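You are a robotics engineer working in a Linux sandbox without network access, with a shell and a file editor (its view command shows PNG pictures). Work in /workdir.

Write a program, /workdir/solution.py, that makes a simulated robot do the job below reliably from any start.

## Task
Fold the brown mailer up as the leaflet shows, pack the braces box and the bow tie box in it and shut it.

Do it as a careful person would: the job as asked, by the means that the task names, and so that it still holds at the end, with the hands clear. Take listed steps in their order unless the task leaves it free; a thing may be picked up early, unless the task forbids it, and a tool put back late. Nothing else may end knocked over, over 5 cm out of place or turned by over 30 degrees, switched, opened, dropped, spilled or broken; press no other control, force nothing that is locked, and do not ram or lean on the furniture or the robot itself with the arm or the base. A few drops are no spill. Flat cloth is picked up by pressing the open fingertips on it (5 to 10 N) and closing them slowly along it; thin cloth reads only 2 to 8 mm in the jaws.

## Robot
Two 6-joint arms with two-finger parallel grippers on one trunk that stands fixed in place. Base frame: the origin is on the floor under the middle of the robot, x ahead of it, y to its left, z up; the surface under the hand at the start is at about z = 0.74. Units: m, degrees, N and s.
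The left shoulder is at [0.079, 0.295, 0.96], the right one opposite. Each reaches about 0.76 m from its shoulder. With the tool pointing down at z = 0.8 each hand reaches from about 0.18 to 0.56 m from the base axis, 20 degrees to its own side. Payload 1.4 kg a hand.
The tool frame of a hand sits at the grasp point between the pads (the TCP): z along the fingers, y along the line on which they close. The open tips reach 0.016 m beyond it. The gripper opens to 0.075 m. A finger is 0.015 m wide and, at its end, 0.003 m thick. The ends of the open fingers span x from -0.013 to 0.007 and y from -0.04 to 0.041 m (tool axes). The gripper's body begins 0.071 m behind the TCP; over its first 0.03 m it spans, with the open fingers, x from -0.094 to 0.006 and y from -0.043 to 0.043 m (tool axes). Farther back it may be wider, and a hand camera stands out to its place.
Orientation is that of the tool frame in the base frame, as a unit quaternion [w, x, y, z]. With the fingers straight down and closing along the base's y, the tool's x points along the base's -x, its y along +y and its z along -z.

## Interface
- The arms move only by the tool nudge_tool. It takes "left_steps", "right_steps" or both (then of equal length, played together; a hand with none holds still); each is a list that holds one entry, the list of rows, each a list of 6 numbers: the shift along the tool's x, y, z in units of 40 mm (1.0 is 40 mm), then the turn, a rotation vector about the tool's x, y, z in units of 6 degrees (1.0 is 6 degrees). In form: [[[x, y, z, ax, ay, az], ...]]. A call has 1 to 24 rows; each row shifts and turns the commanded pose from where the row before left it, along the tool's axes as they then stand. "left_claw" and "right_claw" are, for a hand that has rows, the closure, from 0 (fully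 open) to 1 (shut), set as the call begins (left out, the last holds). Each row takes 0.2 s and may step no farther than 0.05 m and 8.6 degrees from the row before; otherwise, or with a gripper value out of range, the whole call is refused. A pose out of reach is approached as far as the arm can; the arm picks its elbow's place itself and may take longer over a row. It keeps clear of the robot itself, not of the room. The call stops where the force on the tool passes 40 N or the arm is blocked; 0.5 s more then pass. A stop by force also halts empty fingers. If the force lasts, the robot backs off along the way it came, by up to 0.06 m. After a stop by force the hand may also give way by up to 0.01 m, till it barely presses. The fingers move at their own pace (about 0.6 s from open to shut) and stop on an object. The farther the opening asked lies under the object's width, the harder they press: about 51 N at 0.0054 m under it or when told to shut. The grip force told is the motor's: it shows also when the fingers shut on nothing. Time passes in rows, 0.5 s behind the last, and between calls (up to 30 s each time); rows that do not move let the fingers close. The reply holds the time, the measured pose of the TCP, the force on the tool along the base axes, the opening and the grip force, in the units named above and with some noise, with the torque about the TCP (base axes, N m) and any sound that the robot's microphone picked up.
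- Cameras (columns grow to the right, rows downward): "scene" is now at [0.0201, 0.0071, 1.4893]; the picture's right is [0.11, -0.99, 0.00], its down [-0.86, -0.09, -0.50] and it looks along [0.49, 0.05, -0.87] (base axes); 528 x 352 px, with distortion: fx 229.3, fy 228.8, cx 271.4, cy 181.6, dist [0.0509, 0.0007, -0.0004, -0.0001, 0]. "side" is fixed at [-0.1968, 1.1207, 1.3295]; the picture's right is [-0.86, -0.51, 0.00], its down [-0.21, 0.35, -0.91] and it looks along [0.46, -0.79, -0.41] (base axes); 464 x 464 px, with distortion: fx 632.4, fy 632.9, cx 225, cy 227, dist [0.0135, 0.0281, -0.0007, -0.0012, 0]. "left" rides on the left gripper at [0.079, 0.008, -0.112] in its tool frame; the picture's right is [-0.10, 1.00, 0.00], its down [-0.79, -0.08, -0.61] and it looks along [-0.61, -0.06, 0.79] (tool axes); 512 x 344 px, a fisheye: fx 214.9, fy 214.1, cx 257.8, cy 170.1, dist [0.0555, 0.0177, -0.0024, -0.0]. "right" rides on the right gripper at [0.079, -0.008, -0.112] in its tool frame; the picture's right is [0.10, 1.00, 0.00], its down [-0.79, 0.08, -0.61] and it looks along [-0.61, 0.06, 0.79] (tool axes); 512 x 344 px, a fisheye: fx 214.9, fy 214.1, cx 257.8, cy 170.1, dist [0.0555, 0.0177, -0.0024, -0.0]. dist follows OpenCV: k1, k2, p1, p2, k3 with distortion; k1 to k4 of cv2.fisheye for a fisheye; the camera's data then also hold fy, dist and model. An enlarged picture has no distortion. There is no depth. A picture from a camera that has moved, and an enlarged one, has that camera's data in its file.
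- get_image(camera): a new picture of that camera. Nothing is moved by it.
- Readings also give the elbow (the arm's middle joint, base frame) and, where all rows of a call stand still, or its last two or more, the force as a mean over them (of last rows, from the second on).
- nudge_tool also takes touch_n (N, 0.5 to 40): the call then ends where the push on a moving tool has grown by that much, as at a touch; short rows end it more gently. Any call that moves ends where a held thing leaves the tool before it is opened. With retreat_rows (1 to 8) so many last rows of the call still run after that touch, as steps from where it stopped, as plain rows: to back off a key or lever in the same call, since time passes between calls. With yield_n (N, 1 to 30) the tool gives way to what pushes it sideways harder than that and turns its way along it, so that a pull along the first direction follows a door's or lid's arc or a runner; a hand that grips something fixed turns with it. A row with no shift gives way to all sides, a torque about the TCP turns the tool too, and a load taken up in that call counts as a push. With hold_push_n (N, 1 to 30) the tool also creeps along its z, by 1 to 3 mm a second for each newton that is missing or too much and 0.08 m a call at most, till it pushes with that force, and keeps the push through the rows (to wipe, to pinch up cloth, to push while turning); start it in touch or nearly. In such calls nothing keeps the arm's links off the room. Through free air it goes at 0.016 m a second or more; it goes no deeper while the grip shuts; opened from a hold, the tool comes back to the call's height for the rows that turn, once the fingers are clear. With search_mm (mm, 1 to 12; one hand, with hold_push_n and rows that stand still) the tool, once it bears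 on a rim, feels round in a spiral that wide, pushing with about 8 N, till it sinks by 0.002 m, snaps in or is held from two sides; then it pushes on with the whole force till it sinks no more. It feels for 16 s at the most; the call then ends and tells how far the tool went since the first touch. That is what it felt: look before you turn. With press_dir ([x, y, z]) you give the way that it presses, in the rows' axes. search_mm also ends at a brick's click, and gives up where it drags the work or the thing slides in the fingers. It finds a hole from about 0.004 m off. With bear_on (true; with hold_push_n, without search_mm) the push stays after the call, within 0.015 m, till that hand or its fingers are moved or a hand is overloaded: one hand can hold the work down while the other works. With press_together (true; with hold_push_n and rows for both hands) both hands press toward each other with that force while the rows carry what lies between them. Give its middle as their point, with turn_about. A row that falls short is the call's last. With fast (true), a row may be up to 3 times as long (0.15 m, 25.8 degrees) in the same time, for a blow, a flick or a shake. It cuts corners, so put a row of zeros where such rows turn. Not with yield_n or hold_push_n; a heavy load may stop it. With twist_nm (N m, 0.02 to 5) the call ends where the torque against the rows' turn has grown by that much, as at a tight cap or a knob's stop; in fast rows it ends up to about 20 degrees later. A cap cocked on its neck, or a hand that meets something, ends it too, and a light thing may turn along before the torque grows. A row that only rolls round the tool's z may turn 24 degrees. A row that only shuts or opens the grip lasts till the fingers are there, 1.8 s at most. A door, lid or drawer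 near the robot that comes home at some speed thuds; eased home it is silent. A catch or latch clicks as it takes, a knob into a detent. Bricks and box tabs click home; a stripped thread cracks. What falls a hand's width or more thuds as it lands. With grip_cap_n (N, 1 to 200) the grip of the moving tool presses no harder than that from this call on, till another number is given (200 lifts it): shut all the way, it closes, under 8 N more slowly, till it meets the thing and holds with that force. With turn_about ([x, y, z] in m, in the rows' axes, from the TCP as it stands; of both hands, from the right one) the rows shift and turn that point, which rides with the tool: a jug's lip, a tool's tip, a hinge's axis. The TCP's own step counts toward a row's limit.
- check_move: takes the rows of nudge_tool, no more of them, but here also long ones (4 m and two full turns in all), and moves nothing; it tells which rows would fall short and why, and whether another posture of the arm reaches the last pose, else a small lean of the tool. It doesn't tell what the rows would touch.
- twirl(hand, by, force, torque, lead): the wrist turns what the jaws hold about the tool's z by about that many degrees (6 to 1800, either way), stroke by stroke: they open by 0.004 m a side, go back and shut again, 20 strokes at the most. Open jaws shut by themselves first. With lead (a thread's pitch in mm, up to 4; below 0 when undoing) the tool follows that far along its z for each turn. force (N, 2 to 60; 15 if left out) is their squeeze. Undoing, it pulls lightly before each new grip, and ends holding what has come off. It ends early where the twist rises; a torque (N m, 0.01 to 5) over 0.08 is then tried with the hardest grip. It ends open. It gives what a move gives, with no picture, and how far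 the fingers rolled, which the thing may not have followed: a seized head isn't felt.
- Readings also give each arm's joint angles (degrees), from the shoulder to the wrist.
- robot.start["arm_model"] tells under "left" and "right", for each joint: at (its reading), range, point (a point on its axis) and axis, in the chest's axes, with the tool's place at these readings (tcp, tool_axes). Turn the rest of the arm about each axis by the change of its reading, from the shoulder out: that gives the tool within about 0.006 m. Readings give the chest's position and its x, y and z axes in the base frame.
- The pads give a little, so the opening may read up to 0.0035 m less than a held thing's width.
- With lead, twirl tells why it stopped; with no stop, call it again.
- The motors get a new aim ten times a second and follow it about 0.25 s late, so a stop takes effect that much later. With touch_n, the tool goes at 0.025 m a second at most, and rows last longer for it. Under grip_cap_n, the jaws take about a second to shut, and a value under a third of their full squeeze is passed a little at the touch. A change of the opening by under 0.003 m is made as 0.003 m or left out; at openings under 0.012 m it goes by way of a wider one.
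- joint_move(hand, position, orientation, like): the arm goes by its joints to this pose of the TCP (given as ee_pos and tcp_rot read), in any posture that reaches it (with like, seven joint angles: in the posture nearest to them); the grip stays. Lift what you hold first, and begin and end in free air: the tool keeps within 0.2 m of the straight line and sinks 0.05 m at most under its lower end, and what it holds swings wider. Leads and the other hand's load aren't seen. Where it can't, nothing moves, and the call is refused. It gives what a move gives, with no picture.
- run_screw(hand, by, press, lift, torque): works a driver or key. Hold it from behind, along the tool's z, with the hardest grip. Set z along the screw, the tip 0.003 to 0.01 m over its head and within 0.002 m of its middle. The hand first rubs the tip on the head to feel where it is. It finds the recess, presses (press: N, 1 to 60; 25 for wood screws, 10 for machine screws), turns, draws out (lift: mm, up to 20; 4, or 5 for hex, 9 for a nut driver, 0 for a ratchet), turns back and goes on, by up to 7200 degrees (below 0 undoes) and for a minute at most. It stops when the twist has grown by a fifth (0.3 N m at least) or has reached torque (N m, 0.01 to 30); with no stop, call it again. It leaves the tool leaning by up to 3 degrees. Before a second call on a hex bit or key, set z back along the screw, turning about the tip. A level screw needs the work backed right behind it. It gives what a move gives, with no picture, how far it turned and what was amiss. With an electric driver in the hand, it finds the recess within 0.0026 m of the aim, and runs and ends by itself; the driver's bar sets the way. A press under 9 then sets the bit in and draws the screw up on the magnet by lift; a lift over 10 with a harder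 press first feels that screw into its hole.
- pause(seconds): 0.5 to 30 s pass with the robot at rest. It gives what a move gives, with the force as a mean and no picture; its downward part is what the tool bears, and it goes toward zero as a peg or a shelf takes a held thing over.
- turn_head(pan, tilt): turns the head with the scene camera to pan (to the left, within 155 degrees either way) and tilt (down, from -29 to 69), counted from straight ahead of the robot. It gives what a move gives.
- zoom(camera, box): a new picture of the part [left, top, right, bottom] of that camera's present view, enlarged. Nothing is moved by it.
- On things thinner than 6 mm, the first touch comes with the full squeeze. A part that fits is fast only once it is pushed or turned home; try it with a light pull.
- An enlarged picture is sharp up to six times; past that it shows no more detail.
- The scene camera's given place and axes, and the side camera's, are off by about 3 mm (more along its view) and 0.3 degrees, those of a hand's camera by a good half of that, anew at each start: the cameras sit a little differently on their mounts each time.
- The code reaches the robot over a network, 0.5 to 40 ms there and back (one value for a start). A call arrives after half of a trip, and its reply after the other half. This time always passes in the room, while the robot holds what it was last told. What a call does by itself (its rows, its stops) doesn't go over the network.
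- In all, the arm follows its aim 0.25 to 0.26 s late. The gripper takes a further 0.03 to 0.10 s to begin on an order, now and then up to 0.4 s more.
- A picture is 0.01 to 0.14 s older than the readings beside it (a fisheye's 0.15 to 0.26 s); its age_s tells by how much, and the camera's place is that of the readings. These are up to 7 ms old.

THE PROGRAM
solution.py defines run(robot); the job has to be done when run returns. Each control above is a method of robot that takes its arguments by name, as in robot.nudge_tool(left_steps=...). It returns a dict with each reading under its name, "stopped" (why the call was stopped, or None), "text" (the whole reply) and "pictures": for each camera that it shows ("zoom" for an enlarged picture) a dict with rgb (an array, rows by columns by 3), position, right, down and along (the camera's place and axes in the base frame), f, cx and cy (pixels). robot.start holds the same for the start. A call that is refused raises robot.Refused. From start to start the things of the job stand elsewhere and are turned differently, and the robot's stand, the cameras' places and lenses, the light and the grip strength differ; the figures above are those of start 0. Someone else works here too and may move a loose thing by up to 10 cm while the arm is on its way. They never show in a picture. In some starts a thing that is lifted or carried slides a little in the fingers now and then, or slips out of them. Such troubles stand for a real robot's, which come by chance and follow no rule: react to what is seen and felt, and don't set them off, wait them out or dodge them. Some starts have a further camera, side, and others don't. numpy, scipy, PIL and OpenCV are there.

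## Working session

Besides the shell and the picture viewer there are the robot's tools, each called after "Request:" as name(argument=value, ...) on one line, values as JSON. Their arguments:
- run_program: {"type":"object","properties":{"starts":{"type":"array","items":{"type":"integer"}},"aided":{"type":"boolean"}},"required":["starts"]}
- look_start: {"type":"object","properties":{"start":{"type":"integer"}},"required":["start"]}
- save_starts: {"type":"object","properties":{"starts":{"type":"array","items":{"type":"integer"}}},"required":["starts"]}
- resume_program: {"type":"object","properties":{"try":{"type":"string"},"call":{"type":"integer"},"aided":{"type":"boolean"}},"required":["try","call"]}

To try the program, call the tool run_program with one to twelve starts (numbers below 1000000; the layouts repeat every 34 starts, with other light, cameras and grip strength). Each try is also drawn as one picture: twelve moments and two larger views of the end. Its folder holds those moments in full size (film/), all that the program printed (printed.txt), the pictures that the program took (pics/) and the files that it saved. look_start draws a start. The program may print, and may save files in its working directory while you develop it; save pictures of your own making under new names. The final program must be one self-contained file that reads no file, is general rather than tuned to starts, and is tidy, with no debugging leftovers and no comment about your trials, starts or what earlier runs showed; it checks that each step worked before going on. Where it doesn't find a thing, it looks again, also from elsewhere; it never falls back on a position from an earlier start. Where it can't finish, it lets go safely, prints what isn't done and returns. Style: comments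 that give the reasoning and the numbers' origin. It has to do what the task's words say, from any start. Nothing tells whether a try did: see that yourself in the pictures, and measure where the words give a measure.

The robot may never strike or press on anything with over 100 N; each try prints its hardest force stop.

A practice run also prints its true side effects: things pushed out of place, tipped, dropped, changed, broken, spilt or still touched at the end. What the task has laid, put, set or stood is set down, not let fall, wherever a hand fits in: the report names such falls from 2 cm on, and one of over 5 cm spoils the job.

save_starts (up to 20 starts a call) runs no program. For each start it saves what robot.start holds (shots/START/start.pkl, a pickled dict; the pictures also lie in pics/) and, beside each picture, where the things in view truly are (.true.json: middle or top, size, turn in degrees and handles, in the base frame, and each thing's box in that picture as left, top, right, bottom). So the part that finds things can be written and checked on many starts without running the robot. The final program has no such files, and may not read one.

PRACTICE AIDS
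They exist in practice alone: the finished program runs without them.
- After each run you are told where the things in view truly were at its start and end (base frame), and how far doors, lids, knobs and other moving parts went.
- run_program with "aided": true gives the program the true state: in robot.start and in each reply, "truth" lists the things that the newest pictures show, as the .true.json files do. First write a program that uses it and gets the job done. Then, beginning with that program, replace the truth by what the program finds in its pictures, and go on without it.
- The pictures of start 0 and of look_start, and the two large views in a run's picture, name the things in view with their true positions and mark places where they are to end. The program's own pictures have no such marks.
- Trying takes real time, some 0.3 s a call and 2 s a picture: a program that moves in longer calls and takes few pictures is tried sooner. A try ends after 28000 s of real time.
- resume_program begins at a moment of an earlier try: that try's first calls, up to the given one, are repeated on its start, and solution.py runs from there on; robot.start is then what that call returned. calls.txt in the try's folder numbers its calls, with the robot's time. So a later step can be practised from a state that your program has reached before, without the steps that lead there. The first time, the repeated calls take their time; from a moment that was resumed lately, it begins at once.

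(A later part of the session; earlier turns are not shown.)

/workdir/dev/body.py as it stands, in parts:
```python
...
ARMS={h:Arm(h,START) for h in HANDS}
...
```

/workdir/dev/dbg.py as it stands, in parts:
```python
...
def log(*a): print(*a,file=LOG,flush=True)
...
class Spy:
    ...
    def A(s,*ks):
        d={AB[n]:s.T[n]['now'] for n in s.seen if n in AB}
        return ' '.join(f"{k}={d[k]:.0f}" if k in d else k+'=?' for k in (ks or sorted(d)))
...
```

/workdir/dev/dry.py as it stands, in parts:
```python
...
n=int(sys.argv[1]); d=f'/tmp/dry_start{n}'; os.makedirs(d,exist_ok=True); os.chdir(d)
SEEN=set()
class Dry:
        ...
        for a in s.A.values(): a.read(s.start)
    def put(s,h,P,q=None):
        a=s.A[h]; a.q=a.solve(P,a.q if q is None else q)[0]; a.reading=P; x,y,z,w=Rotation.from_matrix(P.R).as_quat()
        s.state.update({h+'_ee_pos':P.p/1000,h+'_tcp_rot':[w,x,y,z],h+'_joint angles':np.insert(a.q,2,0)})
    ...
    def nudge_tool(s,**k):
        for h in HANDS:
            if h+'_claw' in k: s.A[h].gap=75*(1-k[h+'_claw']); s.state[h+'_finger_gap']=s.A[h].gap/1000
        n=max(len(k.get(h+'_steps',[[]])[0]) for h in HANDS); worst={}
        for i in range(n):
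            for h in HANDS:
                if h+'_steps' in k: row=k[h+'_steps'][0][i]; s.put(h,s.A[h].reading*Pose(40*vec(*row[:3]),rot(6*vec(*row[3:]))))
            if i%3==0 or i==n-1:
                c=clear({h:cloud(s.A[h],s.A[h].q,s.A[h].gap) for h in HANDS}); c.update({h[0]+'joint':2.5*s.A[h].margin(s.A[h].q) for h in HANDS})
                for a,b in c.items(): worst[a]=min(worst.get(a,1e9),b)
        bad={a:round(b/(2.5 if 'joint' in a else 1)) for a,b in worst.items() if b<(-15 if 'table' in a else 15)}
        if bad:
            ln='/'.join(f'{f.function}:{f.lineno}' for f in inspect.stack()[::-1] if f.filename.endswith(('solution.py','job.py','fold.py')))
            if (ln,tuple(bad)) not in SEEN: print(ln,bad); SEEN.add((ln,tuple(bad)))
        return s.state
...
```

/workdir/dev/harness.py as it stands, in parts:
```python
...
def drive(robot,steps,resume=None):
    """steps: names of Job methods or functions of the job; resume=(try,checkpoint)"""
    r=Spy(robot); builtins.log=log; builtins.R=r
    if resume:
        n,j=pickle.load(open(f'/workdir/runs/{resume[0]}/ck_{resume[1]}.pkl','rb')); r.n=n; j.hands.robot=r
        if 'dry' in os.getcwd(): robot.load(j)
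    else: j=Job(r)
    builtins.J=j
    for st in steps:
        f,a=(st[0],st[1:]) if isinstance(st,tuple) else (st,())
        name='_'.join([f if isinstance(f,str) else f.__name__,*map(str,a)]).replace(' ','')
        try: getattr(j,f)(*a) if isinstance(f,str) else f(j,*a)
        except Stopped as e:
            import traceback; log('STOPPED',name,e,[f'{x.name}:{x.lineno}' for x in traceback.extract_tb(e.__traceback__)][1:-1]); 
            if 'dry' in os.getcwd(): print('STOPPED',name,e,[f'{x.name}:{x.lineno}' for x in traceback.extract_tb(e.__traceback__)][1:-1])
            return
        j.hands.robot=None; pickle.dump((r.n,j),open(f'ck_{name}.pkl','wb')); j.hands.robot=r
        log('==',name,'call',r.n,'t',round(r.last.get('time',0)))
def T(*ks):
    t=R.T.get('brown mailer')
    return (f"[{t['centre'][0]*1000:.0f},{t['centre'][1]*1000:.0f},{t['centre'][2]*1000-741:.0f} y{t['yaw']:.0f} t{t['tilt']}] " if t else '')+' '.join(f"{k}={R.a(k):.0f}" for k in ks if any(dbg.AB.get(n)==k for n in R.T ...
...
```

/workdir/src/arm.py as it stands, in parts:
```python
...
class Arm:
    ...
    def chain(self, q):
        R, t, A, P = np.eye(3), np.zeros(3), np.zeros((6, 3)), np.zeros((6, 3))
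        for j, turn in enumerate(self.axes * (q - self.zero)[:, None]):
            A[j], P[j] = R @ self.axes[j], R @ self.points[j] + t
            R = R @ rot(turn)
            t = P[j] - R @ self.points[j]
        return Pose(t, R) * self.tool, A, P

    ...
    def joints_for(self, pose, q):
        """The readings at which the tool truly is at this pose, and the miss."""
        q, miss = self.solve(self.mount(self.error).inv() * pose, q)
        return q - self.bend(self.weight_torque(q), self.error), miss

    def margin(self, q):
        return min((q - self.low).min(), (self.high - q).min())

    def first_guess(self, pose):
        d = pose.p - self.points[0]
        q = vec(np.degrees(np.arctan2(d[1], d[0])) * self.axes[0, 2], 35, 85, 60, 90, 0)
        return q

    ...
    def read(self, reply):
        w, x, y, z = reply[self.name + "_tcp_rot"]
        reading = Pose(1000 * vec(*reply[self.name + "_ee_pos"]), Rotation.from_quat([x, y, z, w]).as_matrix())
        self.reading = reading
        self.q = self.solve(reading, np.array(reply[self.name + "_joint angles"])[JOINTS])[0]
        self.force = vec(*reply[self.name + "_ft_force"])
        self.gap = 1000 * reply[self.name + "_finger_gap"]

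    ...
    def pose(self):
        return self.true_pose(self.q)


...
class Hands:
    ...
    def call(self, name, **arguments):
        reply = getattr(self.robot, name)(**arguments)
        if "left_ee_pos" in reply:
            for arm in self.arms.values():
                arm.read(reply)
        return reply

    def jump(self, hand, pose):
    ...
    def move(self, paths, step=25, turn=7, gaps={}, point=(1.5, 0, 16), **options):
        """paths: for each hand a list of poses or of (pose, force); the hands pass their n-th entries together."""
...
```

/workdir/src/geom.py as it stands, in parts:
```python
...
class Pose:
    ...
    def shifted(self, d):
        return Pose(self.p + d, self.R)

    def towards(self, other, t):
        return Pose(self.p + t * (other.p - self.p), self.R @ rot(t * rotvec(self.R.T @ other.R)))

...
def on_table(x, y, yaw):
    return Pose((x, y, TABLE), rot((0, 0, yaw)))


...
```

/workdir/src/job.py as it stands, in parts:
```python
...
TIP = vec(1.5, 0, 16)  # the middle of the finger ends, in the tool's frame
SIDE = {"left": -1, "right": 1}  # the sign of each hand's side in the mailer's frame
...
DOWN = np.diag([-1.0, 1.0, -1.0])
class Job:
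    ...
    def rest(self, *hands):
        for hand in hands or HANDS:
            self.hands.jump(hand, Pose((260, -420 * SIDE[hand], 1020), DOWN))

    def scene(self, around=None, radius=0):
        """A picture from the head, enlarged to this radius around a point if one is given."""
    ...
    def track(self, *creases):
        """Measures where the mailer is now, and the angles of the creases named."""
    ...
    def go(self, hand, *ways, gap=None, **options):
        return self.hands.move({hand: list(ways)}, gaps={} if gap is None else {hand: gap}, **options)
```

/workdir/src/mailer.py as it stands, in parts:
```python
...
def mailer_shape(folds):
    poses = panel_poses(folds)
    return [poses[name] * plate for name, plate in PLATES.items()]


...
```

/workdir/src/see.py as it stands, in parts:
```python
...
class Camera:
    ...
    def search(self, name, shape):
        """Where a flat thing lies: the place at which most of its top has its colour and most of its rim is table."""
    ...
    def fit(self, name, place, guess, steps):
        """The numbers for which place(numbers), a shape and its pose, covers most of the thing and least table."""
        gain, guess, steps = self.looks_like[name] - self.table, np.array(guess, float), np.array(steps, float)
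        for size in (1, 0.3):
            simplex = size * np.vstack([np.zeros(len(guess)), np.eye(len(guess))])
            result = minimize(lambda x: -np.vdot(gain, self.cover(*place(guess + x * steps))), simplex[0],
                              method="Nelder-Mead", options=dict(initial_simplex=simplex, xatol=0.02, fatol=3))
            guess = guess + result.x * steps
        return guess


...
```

```bash
cd /workdir; dev/L; head -3 runs/039*/calls.txt | cut -c1-150; tail -2 runs/039*/calls.txt | cut -c1-150
```

```text
   >> 58 None ['left hand out of reach, approached as far as the arm can: row 12 (row 12: the arm would meet the other arm; short by 0.012 m and 1.0 degrees)']
5 (0, 50) 0 0.6 0
    [-10.2   0.   86.8  -0.5   0.2   1.5] [-0.5  0.6 86.3 -1.4 -0.3  0.6]
    [-21.9  -6.8  86.1   2.2  -2.2   0.5] [-10.5   6.1  84.8   0.8  -3.1   0.2]
   >> 61 None ['the left forearm leant on something, up to 9 N']
    [-23.3 -12.   88.9   0.7  -2.    0.5] [-10.4   9.4  84.    1.3  -3.3  -1.1]
   >> 62 None ['the right forearm leant on something, up to 10 N']
   >> 63 None ['the left forearm leant on something, up to 8 N']
   goal [354.7 -18.  740. ] -94.64256854920438
  track [354.8 -67.9 -94.7] [350,-66,0 y-94 t0] 
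   >> 66 None ['left hand out of reach, approached as far as the arm can: row 12 (row 12: the arm would meet the other arm; short by 0.009 m and 1.0 degrees)']
5 (0, -50) 0 0.6 0
    [-9.5 -0.6 87.  -1.1  1.8  1.2] [ 0.8 -0.1 87.3 -1.9 -2.3 -0.3]
   >> 68 None ['the left forearm leant on something, up to 7 N']
    [ 0.8  5.6 85.2 -2.8  4.1 -0.5] [ 8.  -1.9 86.3  3.   1.  -1.3]
    [ 0.9  6.5 84.5 -3.9  4.8 -0.1] [ 9.  -1.2 87.2  1.4  1.8 -0.7]
   >> 70 None ['left hand out of reach, approached as far as the arm can: row 6 (row 6: joint 4 at its end (1 is at the shoulder); short by 0.021 m and 0.0 degrees)']
   goal [ 354.8 -117.9  740. ] -94.69990466977477
  track [354.7 -67.9 -94.6] [350,-66,0 y-94 t0] 
   >> 74 None ['left hand out of reach, approached as far as the arm can: row 12 (row 12: the arm would meet the other arm; short by 0.011 m and 1.0 degrees)', 'the right forearm leant on something, up to 6 N']
5 (0, 0) 25 0.6 0
    [-9.9 -1.4 86.8  1.5 -1.7  0.1] [ 0.1  0.8 85.6  3.2  0.9 -1. ]
   >> 76 stopped in row 1 (left hand): the arm was blocked (forearm on the other arm); the commanded pose is now the measured one ['left hand out of reach, approached as far as the arm can: row 1 (row 1: the arm would me
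    [-8.  18.8 86.8 -0.4  0.5  0.6] [ -1.6 -17.3  85.6   0.9   1.1  -0.3]
   >> 77 None ['left hand out of reach, approached as far as the arm can: row 1 (row 1: the arm would meet the other arm; short by 0.006 m and 0.0 degrees)']
    [-1.7 38.5 86.8  0.5  0.5  0.4] [ -6.9 -33.6  80.6  -1.3  -1.    0.9]
   >> 78 None ['left hand out of reach, approached as far as the arm can: row 7 (row 7: the arm would meet the other arm; short by 0.016 m and 0.0 degrees)']
   goal [354.7 -67.9 740. ] -69.63230544661567
  track [354.7 -68.1 -94.7] [350,-66,0 y-94 t0] 
   >> 82 None ['left hand out of reach, approached as far as the arm can: row 12 (row 12: the arm would meet the other arm; short by 0.009 m and 1.0 degrees)']
   >> 83 None ['the left forearm leant on something, up to 4 N']
5 (0, 0) -25 1.0 0
    [-9.  -0.3 87.3 -3.8  2.6 -0.2] [ 1.3  1.  87.1  0.8 -0.9  1.4]
   >> 84 None ['the left forearm leant on something, up to 22 N']
    [-3.6 20.7 84.6 -3.9  2.7 -0.1] [  3.7 -17.2  87.1   1.8   1.2   0. ]
    [-8.8 22.1 84.7 -5.2  2.2 -0.3] [  9.7 -15.   89.    2.2   1.7   0.5]
   >> 86 None ['left hand out of reach, approached as far as the arm can: row 6 (row 6: joint 4 at its end (1 is at the shoulder); short by 0.006 m and 0.0 degrees)']
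   goal [354.7 -68.1 740. ] -119.66581911772423
  track [ 327.6  -63.8 -102. ] [350,-66,0 y-94 t0] 
   >> 90 None ['the right forearm leant on something, up to 4 N']
   >> 91 None ['the left forearm leant on something, up to 6 N']
10 (40, 0) 0 0.8 0
    [-2.8  1.2 -3.  -2.4  3.2 12. ] [-1.4  1.8 -2.1 -0.4 -0.7  3.7]
   >> 92 None ['right hand out of reach, approached as far as the arm can: row 2 (row 2: the arm would meet the other arm; short by 0.013 m and 3.0 degrees)', 'the left forearm leant on something, up to 5 N']
    [  0.9 -13.1  -2.7  -6.2   3.2   8.9] [  2.6 -14.4  -2.   -2.9  -2.    3. ]
   >> 93 None ['the left forearm leant on something, up to 5 N']
    [  0.3 -14.7  -3.2  -7.2   2.6  10.2] [  4.6 -19.4  -2.4  -4.2  -1.6   9.4]
   goal [367.6 -63.8 740. ] -101.99915765393844
  track [368.5 -68.6 -95.6] [363,-66,0 y-95 t0] 
   >> 98 None ['left hand out of reach, approached as far as the arm can: row 12 (row 12: the arm would meet the other arm; short by 0.004 m and 0.0 degrees)', 'the left forearm leant on something, up to 5 N']
   >> 99 None ['right hand out of reach, approached as far as the arm can: row 1 (row 1: the arm would meet the other arm; short by 0.003 m and 0.0 degrees)', 'the left forearm leant on something, up to 5 N']
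3 (-40, 0) 0 0.8 0
    [-6.2 -2.1 96.9 -0.5  0.7  2. ] [ 4.2 -0.5 94.9 -1.5 -2.6  0.2]
   >> 100 None ['the left forearm leant on something, up to 7 N']
    [ -9.8 -12.9  95.6   1.6  -0.5   1.2] [  9.  -12.7  96.6   4.9   0.2  -2. ]
   >> 101 None ['the left forearm leant on something, up to 10 N']
    [-12.6 -12.9  96.4  -0.7   0.5   1.7] [ 10.4 -12.2  95.9   5.9  -3.4  -0.7]
   >> 102 stopped in row 3 (left hand): the arm was blocked (forearm on the other arm); the commanded pose is now the measured one ['the left forearm leant on something, up to 10 N', 'stopped in row 3 (left hand): the ar
   goal [328.5 -68.6 740. ] -95.64094220306318
  track [368.3 -68.8 -95.6] [363,-66,0 y-95 t0] 
5 (30, 30) 0 0.8 20
    [ 0.2  0.6 -0.9 -2.5  1.8  8.9] [ 0.4 -1.9 -0.5 -0.8 -1.   7. ]
    [-2.   4.3 -0.6 -2.9 -0.8  5.1] [-11.1  11.1   3.3  -1.6  -1.5   0.1]
    [-4.5  6.5 -0.4 -1.9 -3.2  8. ] [-10.6  10.8   3.7  -1.9  -2.    0.5]
   goal [398.3 -38.8 740. ] -95.59501791562727
  track [ 389.4  -42.2 -101.2] [383,-40,1 y-101 t0] 
5 (-30, 0) 0 0.8 20
    [-1.  -0.6 -1.  -0.4 -0.1 10.4] [ 0.8 -2.  -0.5 -0.9 -0.1  6.5]
    [-0.1  3.6 -1.4  4.6 -0.7  8.6] [ 0.5 -3.  -0.8  3.4  1.   5.3]
    [ 0.1  4.1 -1.1  3.8 -1.3  8.2] [ 2.2 -5.6 -0.4  4.   0.3  4. ]
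   goal [359.4 -42.2 740. ] -101.15900420706353
  track [ 370.6  -43.4 -102. ] [365,-41,0 y-102 t0] 
== dragtest call 121 t 147
1 1.4 s joint_move
2 2.5 s joint_move
3 3.7 s turn_head
120 147.2 s joint_move
121 147.2 s zoom
```

```bash
cd /workdir; python3 - <<'EOF'
s=open('dev/dry.py').read()
s=s.replace("    def put(s,","""    def load(s,j):
        for h in HANDS: s.A[h].error=j.arms[h].error; s.A[h].gap=j.arms[h].gap; s.put(h,j.arms[h].command,j.arms[h].q); s.state[h+'_finger_gap']=j.arms[h].gap/1000
    def put(s,""")
s=s.replace("c.update({h[0]+'joint':2.5*s.A[h].margin(s.A[h].q) for h in HANDS})","c.update({h[0]+'joint':2.5*min(s.A[h].margin(s.A[h].q),s.A[h].q[2]-32) for h in HANDS})")
s=s.replace("if b<(-15 if 'table' in a else 15)}","if b<(-15 if 'table' in a else HM if a=='hands' else 15)}").replace("SEEN=set()","SEEN=set(); HM=float(os.environ.get('HM',25))")
open('dev/dry.py','w').write(s)
s=open('dev/harness.py').read()
s=s.replace("    builtins.J=j\n","""    builtins.J=j
    if 'dry' in os.getcwd():
        import drypatch; drypatch.patch(Job)
""")
open('dev/harness.py','w').write(s)
open('dev/drypatch.py','w').write('''
def patch(Job):
    Job.track=lambda s,*a,**k:None
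''')
EOF
HM=60 python3 dev/dry.py 33; python3 - <<'EOF'
import sys; sys.path.insert(0,'/workdir/dev')
from body import *
a=ARMS['right']; P=Pose((350,-100,800),np.diag([-1.,1,-1])); q,_=a.joints_for(P,a.first_guess(P)); T,A,Pt=a.chain(q)
print(q.round()); print((T.inv()*Pt).round()); print((A@T.R).round(2))
EOF
```

```text
run:17/dragtest:9 {'hands': 2, 'ljoint': 3, 'rjoint': 6}
run:17/dragtest:10 {'hands': 3}
run:17/dragtest:14 {'hands': 5}
run:17/dragtest:15 {'hands': 6}
JUMP out of range left [-26.   2.  93.  89.  88. -29.]
run:17/dragtest:9 {'hands': 6, 'ljoint': 3}
JUMP out of range left [-26.   2.  93.  89.  88. -29.]
JUMP out of range left [-26.   2.  93.  89.  88. -29.]
JUMP out of range left [-26.   2.  93.  89.  88. -29.]
JUMP out of range left [-26.   2.  93.  89.  88. -29.]
JUMP out of range left [-26.   2.  93.  89.  88. -29.]
JUMP out of range left [-26.   2.  93.  89.  88. -29.]
JUMP out of range left [-26.   2.  93.  89.  88. -29.]
dry ok
[31. 36. 99. 45. 89. 31.]
[[ 292. -201. -118.]
 [ 275. -191. -159.]
 [ 142. -109. -372.]
 [ -44.    1. -240.]
 [ -78.   20. -166.]
 [ -44.   -0. -131.]]
[[ 0.01  0.01 -1.  ]
 [ 0.51  0.86  0.01]
 [ 0.51  0.86  0.01]
 [ 0.51  0.86  0.01]
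 [ 0.86 -0.51 -0.  ]
 [-0.    0.    1.  ]]
```

View /workdir/runs/039_start33/film.png

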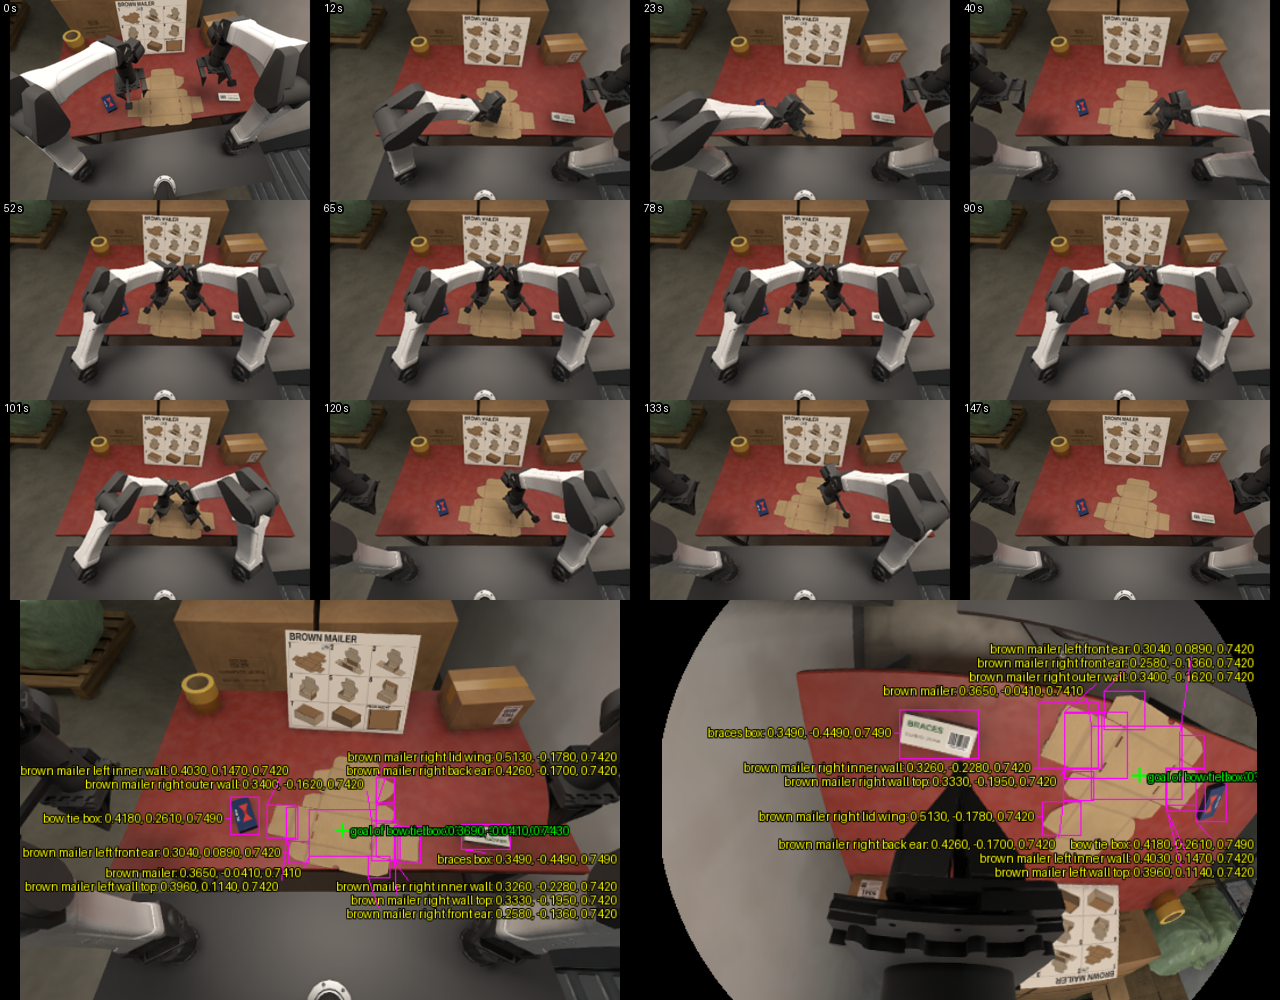

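```bash
cd /workdir; python3 - <<'EOF'
s=open('src/job.py').read()
s=s.replace('''            self.hands.jump(hand, Pose((260, -420 * SIDE[hand], 1020), DOWN))
''','''            self.hands.jump(hand, self.leaning(hand, vec(300, -440 * SIDE[hand], 1000), 20))

    def leaning(self, hand, tip, lean):
        """The pose with the finger ends at this place in which the tool leans toward its own shoulder."""
        away = tip - self.arms[hand].points[0]
        R = rot(np.degrees(np.arctan2(away[1], away[0])) * UP) @ rot((0, -lean, 0)) @ DOWN
        return Pose(tip - R @ TIP, R)
''')
s=s.replace('''        for size in (1, 0.3):''','''XX''') if 0 else s
open('src/job.py','w').write(s)
EOF
cat > solution.py <<'EOF'
import sys; sys.path.insert(0,'/workdir/dev')
from harness import *
def dragtest(j):
    for f,d,a,hs,lean in ((5,(0,60),0,HANDS,25),(5,(0,0),40,HANDS,25),(5,(0,0),-40,HANDS,25),(3,(60,0),0,HANDS,25),(3,(-50,0),0,HANDS,25),(8,(0,-50),0,['right'],15),(3,(0,50),0,['right'],15)):
        B=j.box; G=on_table(B.p[0]+d[0],B.p[1]+d[1],B.yaw+a)
        pt={h:B.inv()*(B.p+rot((0,0,-a/2))@(0,-90*SIDE[h]*(len(hs)-1),0)) for h in hs}
        W=lambda h,b,z,f=0:(j.leaning(h,b*pt[h]+z*UP,lean),-f*UP)
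        j.hands.move({h:[W(h,B,100),W(h,B,12)] for h in hs},gaps={h:0 for h in hs},step=40)
        j.hands.move({h:[W(h,B,3),W(h,B,3,f)] for h in hs},step=8)
        log(f,d,a,lean); S=lambda b:[np.r_[j.arms[h].pose*TIP-b*pt[h]-3*UP,j.arms[h].force] for h in hs]
        log('   ',*S(B))
        for ts in ((.1,.25,.5),(.75,1)):
            j.hands.move({h:[W(h,B.towards(G,t),3,f) for t in ts] for h in hs},step=3,hold_push_n=f); log('   ',*S(B.towards(G,ts[-1])))
        for h in hs: j.hands.call('pause',seconds=0.5)
        j.hands.move({h:[W(h,G,20),W(h,G,100)] for h in hs})
        j.rest(); log('   goal',G.p,G.yaw); j.box=j.scene().search('mailer',mailer_shape({}))[1] if 'dry' not in os.getcwd() else G; j.track()
def run(robot): drive(robot,['rest',dragtest],('038_start33','calibrate'))
EOF
python3 dev/dry.py 33
```

```text
dry ok
```

Request:
resume_program(try="038_start33", call=57)

```text
start 33: the program ran to its end; ended at 169 s after 77 calls; force stops 0; side effects: none; picture: runs/040_start33/film.png
truly, at the start (base frame, m): brown mailer middle [0.35, -0.066, 0.741], turned -94.0 degrees; braces box middle [0.349, -0.449, 0.749], turned 81.0 degrees; brown mailer inside top [0.354, -0.066, 0.743], turned -94.0 degrees; bow tie box middle [0.418, 0.261, 0.749], turned -157.0 degrees; brown mailer right inner wall middle [0.336, -0.256, 0.741], turned to 0.0 degrees (shut 90.0, open 0.0); brown mailer left wall top middle [0.362, 0.092, 0.741], turned to 0.0 degrees (shut 90.0, open 0.0); brown mailer left outer wall middle [0.359, 0.058, 0.741], turned to -0.0 degrees (shut 90.0, open 0.0); brown mailer left front ear middle [0.273, 0.055, 0.741], turned to -0.0 degrees (shut 90.0, open 0.0); brown mailer right wall top middle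 [0.338, -0.223, 0.741], turned to 0.0 degrees (shut 90.0, open 0.0); brown mailer left inner wall middle [0.364, 0.125, 0.741], turned to 0.0 degrees (shut 90.0, open 0.0); brown mailer right outer wall middle [0.341, -0.189, 0.741], turned to -0.0 degrees (shut 90.0, open 0.0); brown mailer right back ear middle [0.427, -0.187, 0.741], turned to 0.0 degrees (shut 90.0, open 0.0); brown mailer left back ear middle [0.444, 0.042, 0.741], turned to 0.0 degrees (shut 90.0, open 0.0); brown mailer right front ear middle [0.256, -0.174, 0.741], turned to -0.0 degrees (shut 90.0, open 0.0); brown mailer front wall middle [0.263, -0.059, 0.741], turned to -0.0 degrees (shut 90.0, open 0.0); brown mailer back wall middle [0.437, -0.072, 0.741], turned to -0.0 degrees (shut 90.0, open 0.0)
truly, at the end (base frame, m): brown mailer middle [0.335, -0.036, 0.742], turned -99.0 degrees; braces box middle [0.349, -0.449, 0.749], turned 81.0 degrees; brown mailer inside top [0.339, -0.037, 0.743], turned -99.0 degrees; bow tie box middle [0.418, 0.261, 0.749], turned -157.0 degrees; brown mailer right inner wall middle [0.304, -0.225, 0.742], turned to -0.0 degrees (shut 90.0, open 0.0); brown mailer right wall top middle [0.31, -0.192, 0.742], turned to 0.0 degrees (shut 90.0, open 0.0); brown mailer right outer wall middle [0.315, -0.158, 0.742], turned to 0.0 degrees (shut 90.0, open 0.0); brown mailer right back ear middle [0.401, -0.163, 0.742], turned to 0.0 degrees (shut 90.0, open 0.0); brown mailer left inner wall middle [0.366, 0.153, 0.742], turned to -0.0 degrees (shut 90.0, open 0.0); brown mailer right front ear middle [0.232, -0.136, 0.742], turned to 0.0 degrees (shut 90.0, open 0.0); brown mailer left wall top middle [0.361, 0.12, 0.742], turned to 0.0 degrees (shut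 90.0, open 0.0); brown mailer right lid wing middle [0.489, -0.167, 0.742], turned to 0.0 degrees (shut 90.0, open 0.0); brown mailer left front ear middle [0.269, 0.091, 0.742], turned to 0.0 degrees (shut 90.0, open 0.0)
truly, parts that move: brown mailer right inner wall turns from 90 (shut) to 0 (open) degrees: 0 at the start, 0 to 0 on the way, -0 at the end; brown mailer left wall top turns from 90 (shut) to 0 (open) degrees: 0 at the start, 0 to 0 on the way, 0 at the end; brown mailer left outer wall turns from 90 (shut) to 0 (open) degrees: -0 at the start, -0 to 0.1 on the way, 0 at the end; brown mailer left front ear turns from 90 (shut) to 0 (open) degrees: -0 at the start, -0 to -0 on the way, 0 at the end; brown mailer right wall top turns from 90 (shut) to 0 (open) degrees: 0 at the start, 0 to 0 on the way, 0 at the end; brown mailer left inner wall turns from 90 (shut) to 0 (open) degrees: 0 at the start, 0 to 0 on the way, -0 at the end; brown mailer right outer wall turns from 90 (shut) to 0 (open) degrees: -0 at the start, -0 to 0.2 on the way, 0 at the end; brown mailer right back ear turns from 90 (shut) to 0 (open) degrees: 0 at the start, 0 to 0 on the way, 0 at the end
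```

```bash
cd /workdir; dev/L
```

```text
== rest call 59 t 51
5 (0, 60) 0 25
    [-0.7  0.7 -0.8 -1.4  1.9  9.9] [-2.3 -1.2 -0.4 -3.5 -0.2 10.2]
    [  4.1 -16.8  -0.6   0.5  -3.1   7.5] [ -5.7 -10.1   0.3  -0.7  -2.9   3.2]
    [  9.3 -22.   -1.   -0.6  -4.4  10.6] [-7.2 -9.8 -0.  -1.2 -2.7  2.7]
   goal [354.7  -8.  740. ] -94.64256854920438
  track [357.4 -35.8 -96.8] 
5 (0, 0) 40 25
    [-0.1  1.7 -0.2  0.8 -0.4  5.7] [-3.  -2.  -0.3 -1.4 -1.6  7.6]
    [22.9 -5.1 -0.6  5.3  0.6  7.4] [-14.2  -5.4   0.4  -2.3  -1.    2.5]
    [30.8 -4.8 -1.   5.3  1.3 10.5] [-12.4  -6.7   0.9  -1.2   0.1   0.8]
   goal [357.4 -35.8 740. ] -56.82836080225054
  track [342.3 -42.5 -88. ] 
5 (0, 0) -40 25
    [-0.3  2.6 -0.3 -2.4  1.8  6.4] [-2.5 -0.8 -0.2 -1.8 -1.8  7.6]
    [-12.3   4.5  -0.1  -3.8   0.3   5. ] [21.2  4.5 -0.5  4.4  0.1  5.9]
    [-9.6  7.3  0.7 -2.7  2.1  1.7] [32.   4.4 -1.   3.8 -2.1 10.3]
   goal [342.3 -42.5 740. ] -128.00816775209088
  track [333.3 -36.9 -98.5] 
3 (60, 0) 0 25
    [-1.1  1.4  0.1  0.2  0.5  6.7] [-1.9 -0.8 -0.1 -0.3  0.5  9.6]
    [-7.3  1.9  0.2 -3.2  1.8  4.4] [-8.4 -2.5  0.1 -3.3 -0.9  5.2]
    [-6.2  1.1 -0.1 -3.1  1.1  1.2] [-8.3 -2.4  0.3 -2.7  0.6  2. ]
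   goal [393.3 -36.9 740. ] -98.50767685717858
  track [354.5 -38.1 -99.9] 
3 (-50, 0) 0 25
    [-0.4  1.8 -0.2 -1.3  1.2  2.6] [-0.8  1.  -0.2 -3.4  0.   5.8]
    [16.  -1.  -0.   4.3  0.7  4.6] [17.7  3.5  0.2  3.9 -1.   5.6]
    [17.8 -3.2 -1.6  3.6 -0.1  4.3] [25.4  5.4 -0.2  4.5 -0.9  7.5]
   goal [304.5 -38.1 740. ] -99.9267380955281
  track [336.  -37.6 -99.3] 
8 (0, -50) 0 15
    [-2.9 -2.1 -1.   1.8  1.7  7.5]
    [-1.5 17.6 -1.6  0.1  5.7 11.3]
    [ 3.1 21.5 -1.7 -0.7  3.5 13.9]
   goal [336.  -87.6 740. ] -99.2883708023035
  track [339.5 -56.8 -98.5] 
3 (0, 50) 0 15
    [-0.8 -1.3 -0.7  1.   1.   4. ]
    [-2.2 -6.4 -0.6 -2.2 -3.2  2. ]
    [-2.2 -7.5 -0.8 -2.7 -4.   4.1]
   goal [339.5  -6.8 740. ] -98.49381512712019
  track [340.3 -38.4 -99.7] 
== dragtest call 134 t 169
```

```bash
cd /workdir; cat > solution.py <<'EOF'
import sys; sys.path.insert(0,'/workdir/dev')
from harness import *
def dragtest(j):
    h='right'; sg=1
    for f,gap,lean,side,step,x in ((8,0,0,0,5,40),(8,0,0,0,5,40),(8,20,0,0,5,40),(8,20,0,0,5,40),(8,0,10,25,5,40),(8,0,10,25,5,40),(16,0,20,0,5,40),(16,0,20,0,5,40),(8,0,20,0,2,40),(8,0,20,0,2,40),(8,0,20,0,15,40),(8,0,20,0,15,40),(8,0,20,0,5,185),(8,0,20,0,5,185)):
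        B=j.box; G=B.shifted((0,70*sg,0)); sg=-sg; pt=vec(x,20,0)
        def W(b,z,f=0):
            P=j.leaning(h,b*pt+z*UP,lean); R_=P.R@rot((side,0,0)); return Pose(P*TIP-R_@TIP,R_),-f*UP
        j.go(h,W(B,100),W(B,12),gap=gap,step=40); j.go(h,W(B,3),W(B,3,f),step=8); a=j.arms[h].pose*TIP; f0=j.arms[h].force
        j.go(h,W(G,3,f),step=step); b=j.arms[h].pose*TIP; f1=j.arms[h].force
        j.go(h,(Pose(j.arms[h].pose.p+15*UP,j.arms[h].pose.R),0*UP),step=40); j.go(h,W(G,100),step=40)
        j.rest(h); j.box=B.towards(G,.5); j.track(); log(f,gap,lean,side,step,x,'tip',b-a,'blank',j.box*pt-B*pt,f0,f1)
def run(robot): drive(robot,['rest',dragtest],('038_start33','calibrate'))
EOF
python3 dev/dry.py 33
```

```text
dry ok
```

Request:
resume_program(try="038_start33", call=57)

```text
start 33: the program ran to its end; ended at 224 s after 102 calls; force stops 1, the hardest at 40 N; side effects: none; picture: runs/041_start33/film.png
truly, at the start (base frame, m): brown mailer middle [0.35, -0.066, 0.741], turned -94.0 degrees; braces box middle [0.349, -0.449, 0.749], turned 81.0 degrees; brown mailer inside top [0.354, -0.066, 0.743], turned -94.0 degrees; bow tie box middle [0.418, 0.261, 0.749], turned -157.0 degrees; brown mailer right inner wall middle [0.336, -0.256, 0.741], turned to 0.0 degrees (shut 90.0, open 0.0); brown mailer left wall top middle [0.362, 0.092, 0.741], turned to 0.0 degrees (shut 90.0, open 0.0); brown mailer left outer wall middle [0.359, 0.058, 0.741], turned to -0.0 degrees (shut 90.0, open 0.0); brown mailer left front ear middle [0.273, 0.055, 0.741], turned to -0.0 degrees (shut 90.0, open 0.0); brown mailer right wall top middle [0.338, -0.223, 0.741], turned to 0.0 degrees (shut 90.0, open 0.0); brown mailer left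 inner wall middle [0.364, 0.125, 0.741], turned to 0.0 degrees (shut 90.0, open 0.0); brown mailer right outer wall middle [0.341, -0.189, 0.741], turned to -0.0 degrees (shut 90.0, open 0.0); brown mailer right back ear middle [0.427, -0.187, 0.741], turned to 0.0 degrees (shut 90.0, open 0.0); brown mailer left back ear middle [0.444, 0.042, 0.741], turned to 0.0 degrees (shut 90.0, open 0.0); brown mailer right front ear middle [0.256, -0.174, 0.741], turned to -0.0 degrees (shut 90.0, open 0.0); brown mailer front wall middle [0.263, -0.059, 0.741], turned to -0.0 degrees (shut 90.0, open 0.0); brown mailer back wall middle [0.437, -0.072, 0.741], turned to -0.0 degrees (shut 90.0, open 0.0)
truly, at the end (base frame, m): brown mailer middle [0.342, -0.123, 0.741], turned -96.0 degrees; braces box middle [0.349, -0.449, 0.749], turned 81.0 degrees; brown mailer inside top [0.346, -0.124, 0.743], turned -96.0 degrees; bow tie box middle [0.418, 0.261, 0.749], turned -157.0 degrees; brown mailer right inner wall middle [0.322, -0.314, 0.742], turned to 0.1 degrees (shut 90.0, open 0.0); brown mailer right wall top middle [0.326, -0.28, 0.742], turned to -0.1 degrees (shut 90.0, open 0.0); brown mailer right outer wall middle [0.329, -0.247, 0.742], turned to 0.0 degrees (shut 90.0, open 0.0); brown mailer right front ear middle [0.245, -0.229, 0.742], turned to 0.0 degrees (shut 90.0, open 0.0); brown mailer right back ear middle [0.415, -0.246, 0.742], turned to 0.5 degrees (shut 90.0, open 0.0); brown mailer right lid wing middle [0.503, -0.245, 0.742], turned to 0.2 degrees (shut 90.0, open 0.0); brown mailer front wall middle [0.256, -0.115, 0.742], turned to 0.2 degrees (shut 90.0, open 0.0); brown mailer back wall middle [0.429, -0.132, 0.741], turned to -0.0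 degrees (shut 90.0, open 0.0)
truly, parts that move: brown mailer right inner wall turns from 90 (shut) to 0 (open) degrees: 0 at the start, 0 to 0.2 on the way, 0.1 at the end; brown mailer left wall top turns from 90 (shut) to 0 (open) degrees: 0 at the start, 0 to 0 on the way, 0 at the end; brown mailer left outer wall turns from 90 (shut) to 0 (open) degrees: -0 at the start, -0 to 0.1 on the way, 0 at the end; brown mailer left front ear turns from 90 (shut) to 0 (open) degrees: -0 at the start, -0 to -0 on the way, 0 at the end; brown mailer right wall top turns from 90 (shut) to 0 (open) degrees: 0 at the start, -0.2 to 0 on the way, -0.1 at the end; brown mailer left inner wall turns from 90 (shut) to 0 (open) degrees: 0 at the start, 0 to 0 on the way, 0 at the end; brown mailer right outer wall turns from 90 (shut) to 0 (open) degrees: -0 at the start, -0 to 0.6 on the way, 0 at the end; brown mailer right back ear turns from 90 (shut) to 0 (open) degrees: 0 at the start, 0 to 0.5 on the way, 0.5 at the end
```

```bash
cd /workdir; dev/L | grep -v track
```

```text
== rest call 59 t 51
8 0 0 0 5 40 tip [-0.7 62.9 -0. ] blank [-1.3 42.   0. ] [-2.9 -1.5  3.4] [-3.6 -3.6  2.7]
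8 0 0 0 5 40 tip [  3.7 -57.   -0.2] blank [  0.5 -44.2   0. ] [-1.8 -0.9  4.4] [0.  2.6 6.3]
8 20 0 0 5 40 tip [-1.3 65.4  0.5] blank [-2.1 41.   0. ] [-1.  -0.7  5.6] [-1.8 -2.6  3.8]
8 20 0 0 5 40 tip [  2.5 -61.    0.7] blank [ -3.5 -47.3   0. ] [0.8 1.6 6.1] [-0.1  3.2  5.6]
8 0 10 25 5 40 tip [-4.8 61.3  0.3] blank [-2.4 46.   0. ] [1.  1.6 8.6] [-0.8 -6.1  3.9]
8 0 10 25 5 40 tip [  7.9 -53.4   0.1] blank [  7.7 -46.1   0. ] [-1.5 -0.4  7.1] [-0.2  6.  12.6]
   >> 104 stopped in row 12 (right hand): the force on the tool passed its limit at 40 N (the readings are from after the stop); the commanded pose is now the measured one ['stopped in row 12 (right hand): the force on t
16 0 20 0 5 40 tip [-1.   9.8  1.2] blank [-1.   5.5  0. ] [-1.1 -0.4 13.1] [ 0.3 -0.4  4.4]
16 0 20 0 5 40 tip [ -0.6 -53.8   0.4] blank [ -4.1 -41.9   0. ] [ 1.2  1.4 14.9] [3.5 4.8 5.5]
8 0 20 0 2 40 tip [-5.6 45.1 -0.7] blank [-2.6 28.8  0. ] [-0.2 -0.8  9.1] [-0.2 -5.4 12.7]
8 0 20 0 2 40 tip [  0.9 -58.9   0.5] blank [ -1.  -41.7   0. ] [-1.5  0.1 10.3] [1.1 3.1 5.6]
8 0 20 0 15 40 tip [-2.4 44.5 -0.7] blank [-0.4 32.   0. ] [-1.4 -0.7  9.7] [-1.1 -6.8 15.8]
8 0 20 0 15 40 tip [  3.3 -59.3   0.3] blank [  0.  -37.1   0. ] [ 0.5 -0.5  9.4] [0.8 2.8 6.6]
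8 0 20 0 5 185 tip [ 1.2 55.   0.1] blank [-0.1 46.5  0. ] [ 1.1  0.2 10.7] [-0.5 -4.4  6.9]
8 0 20 0 5 185 tip [  0.6 -56.8  -0.3] blank [  1.5 -40.7   0. ] [-1.1 -0.3  9.5] [-1.6  4.4  7.8]
== dragtest call 159 t 224
```

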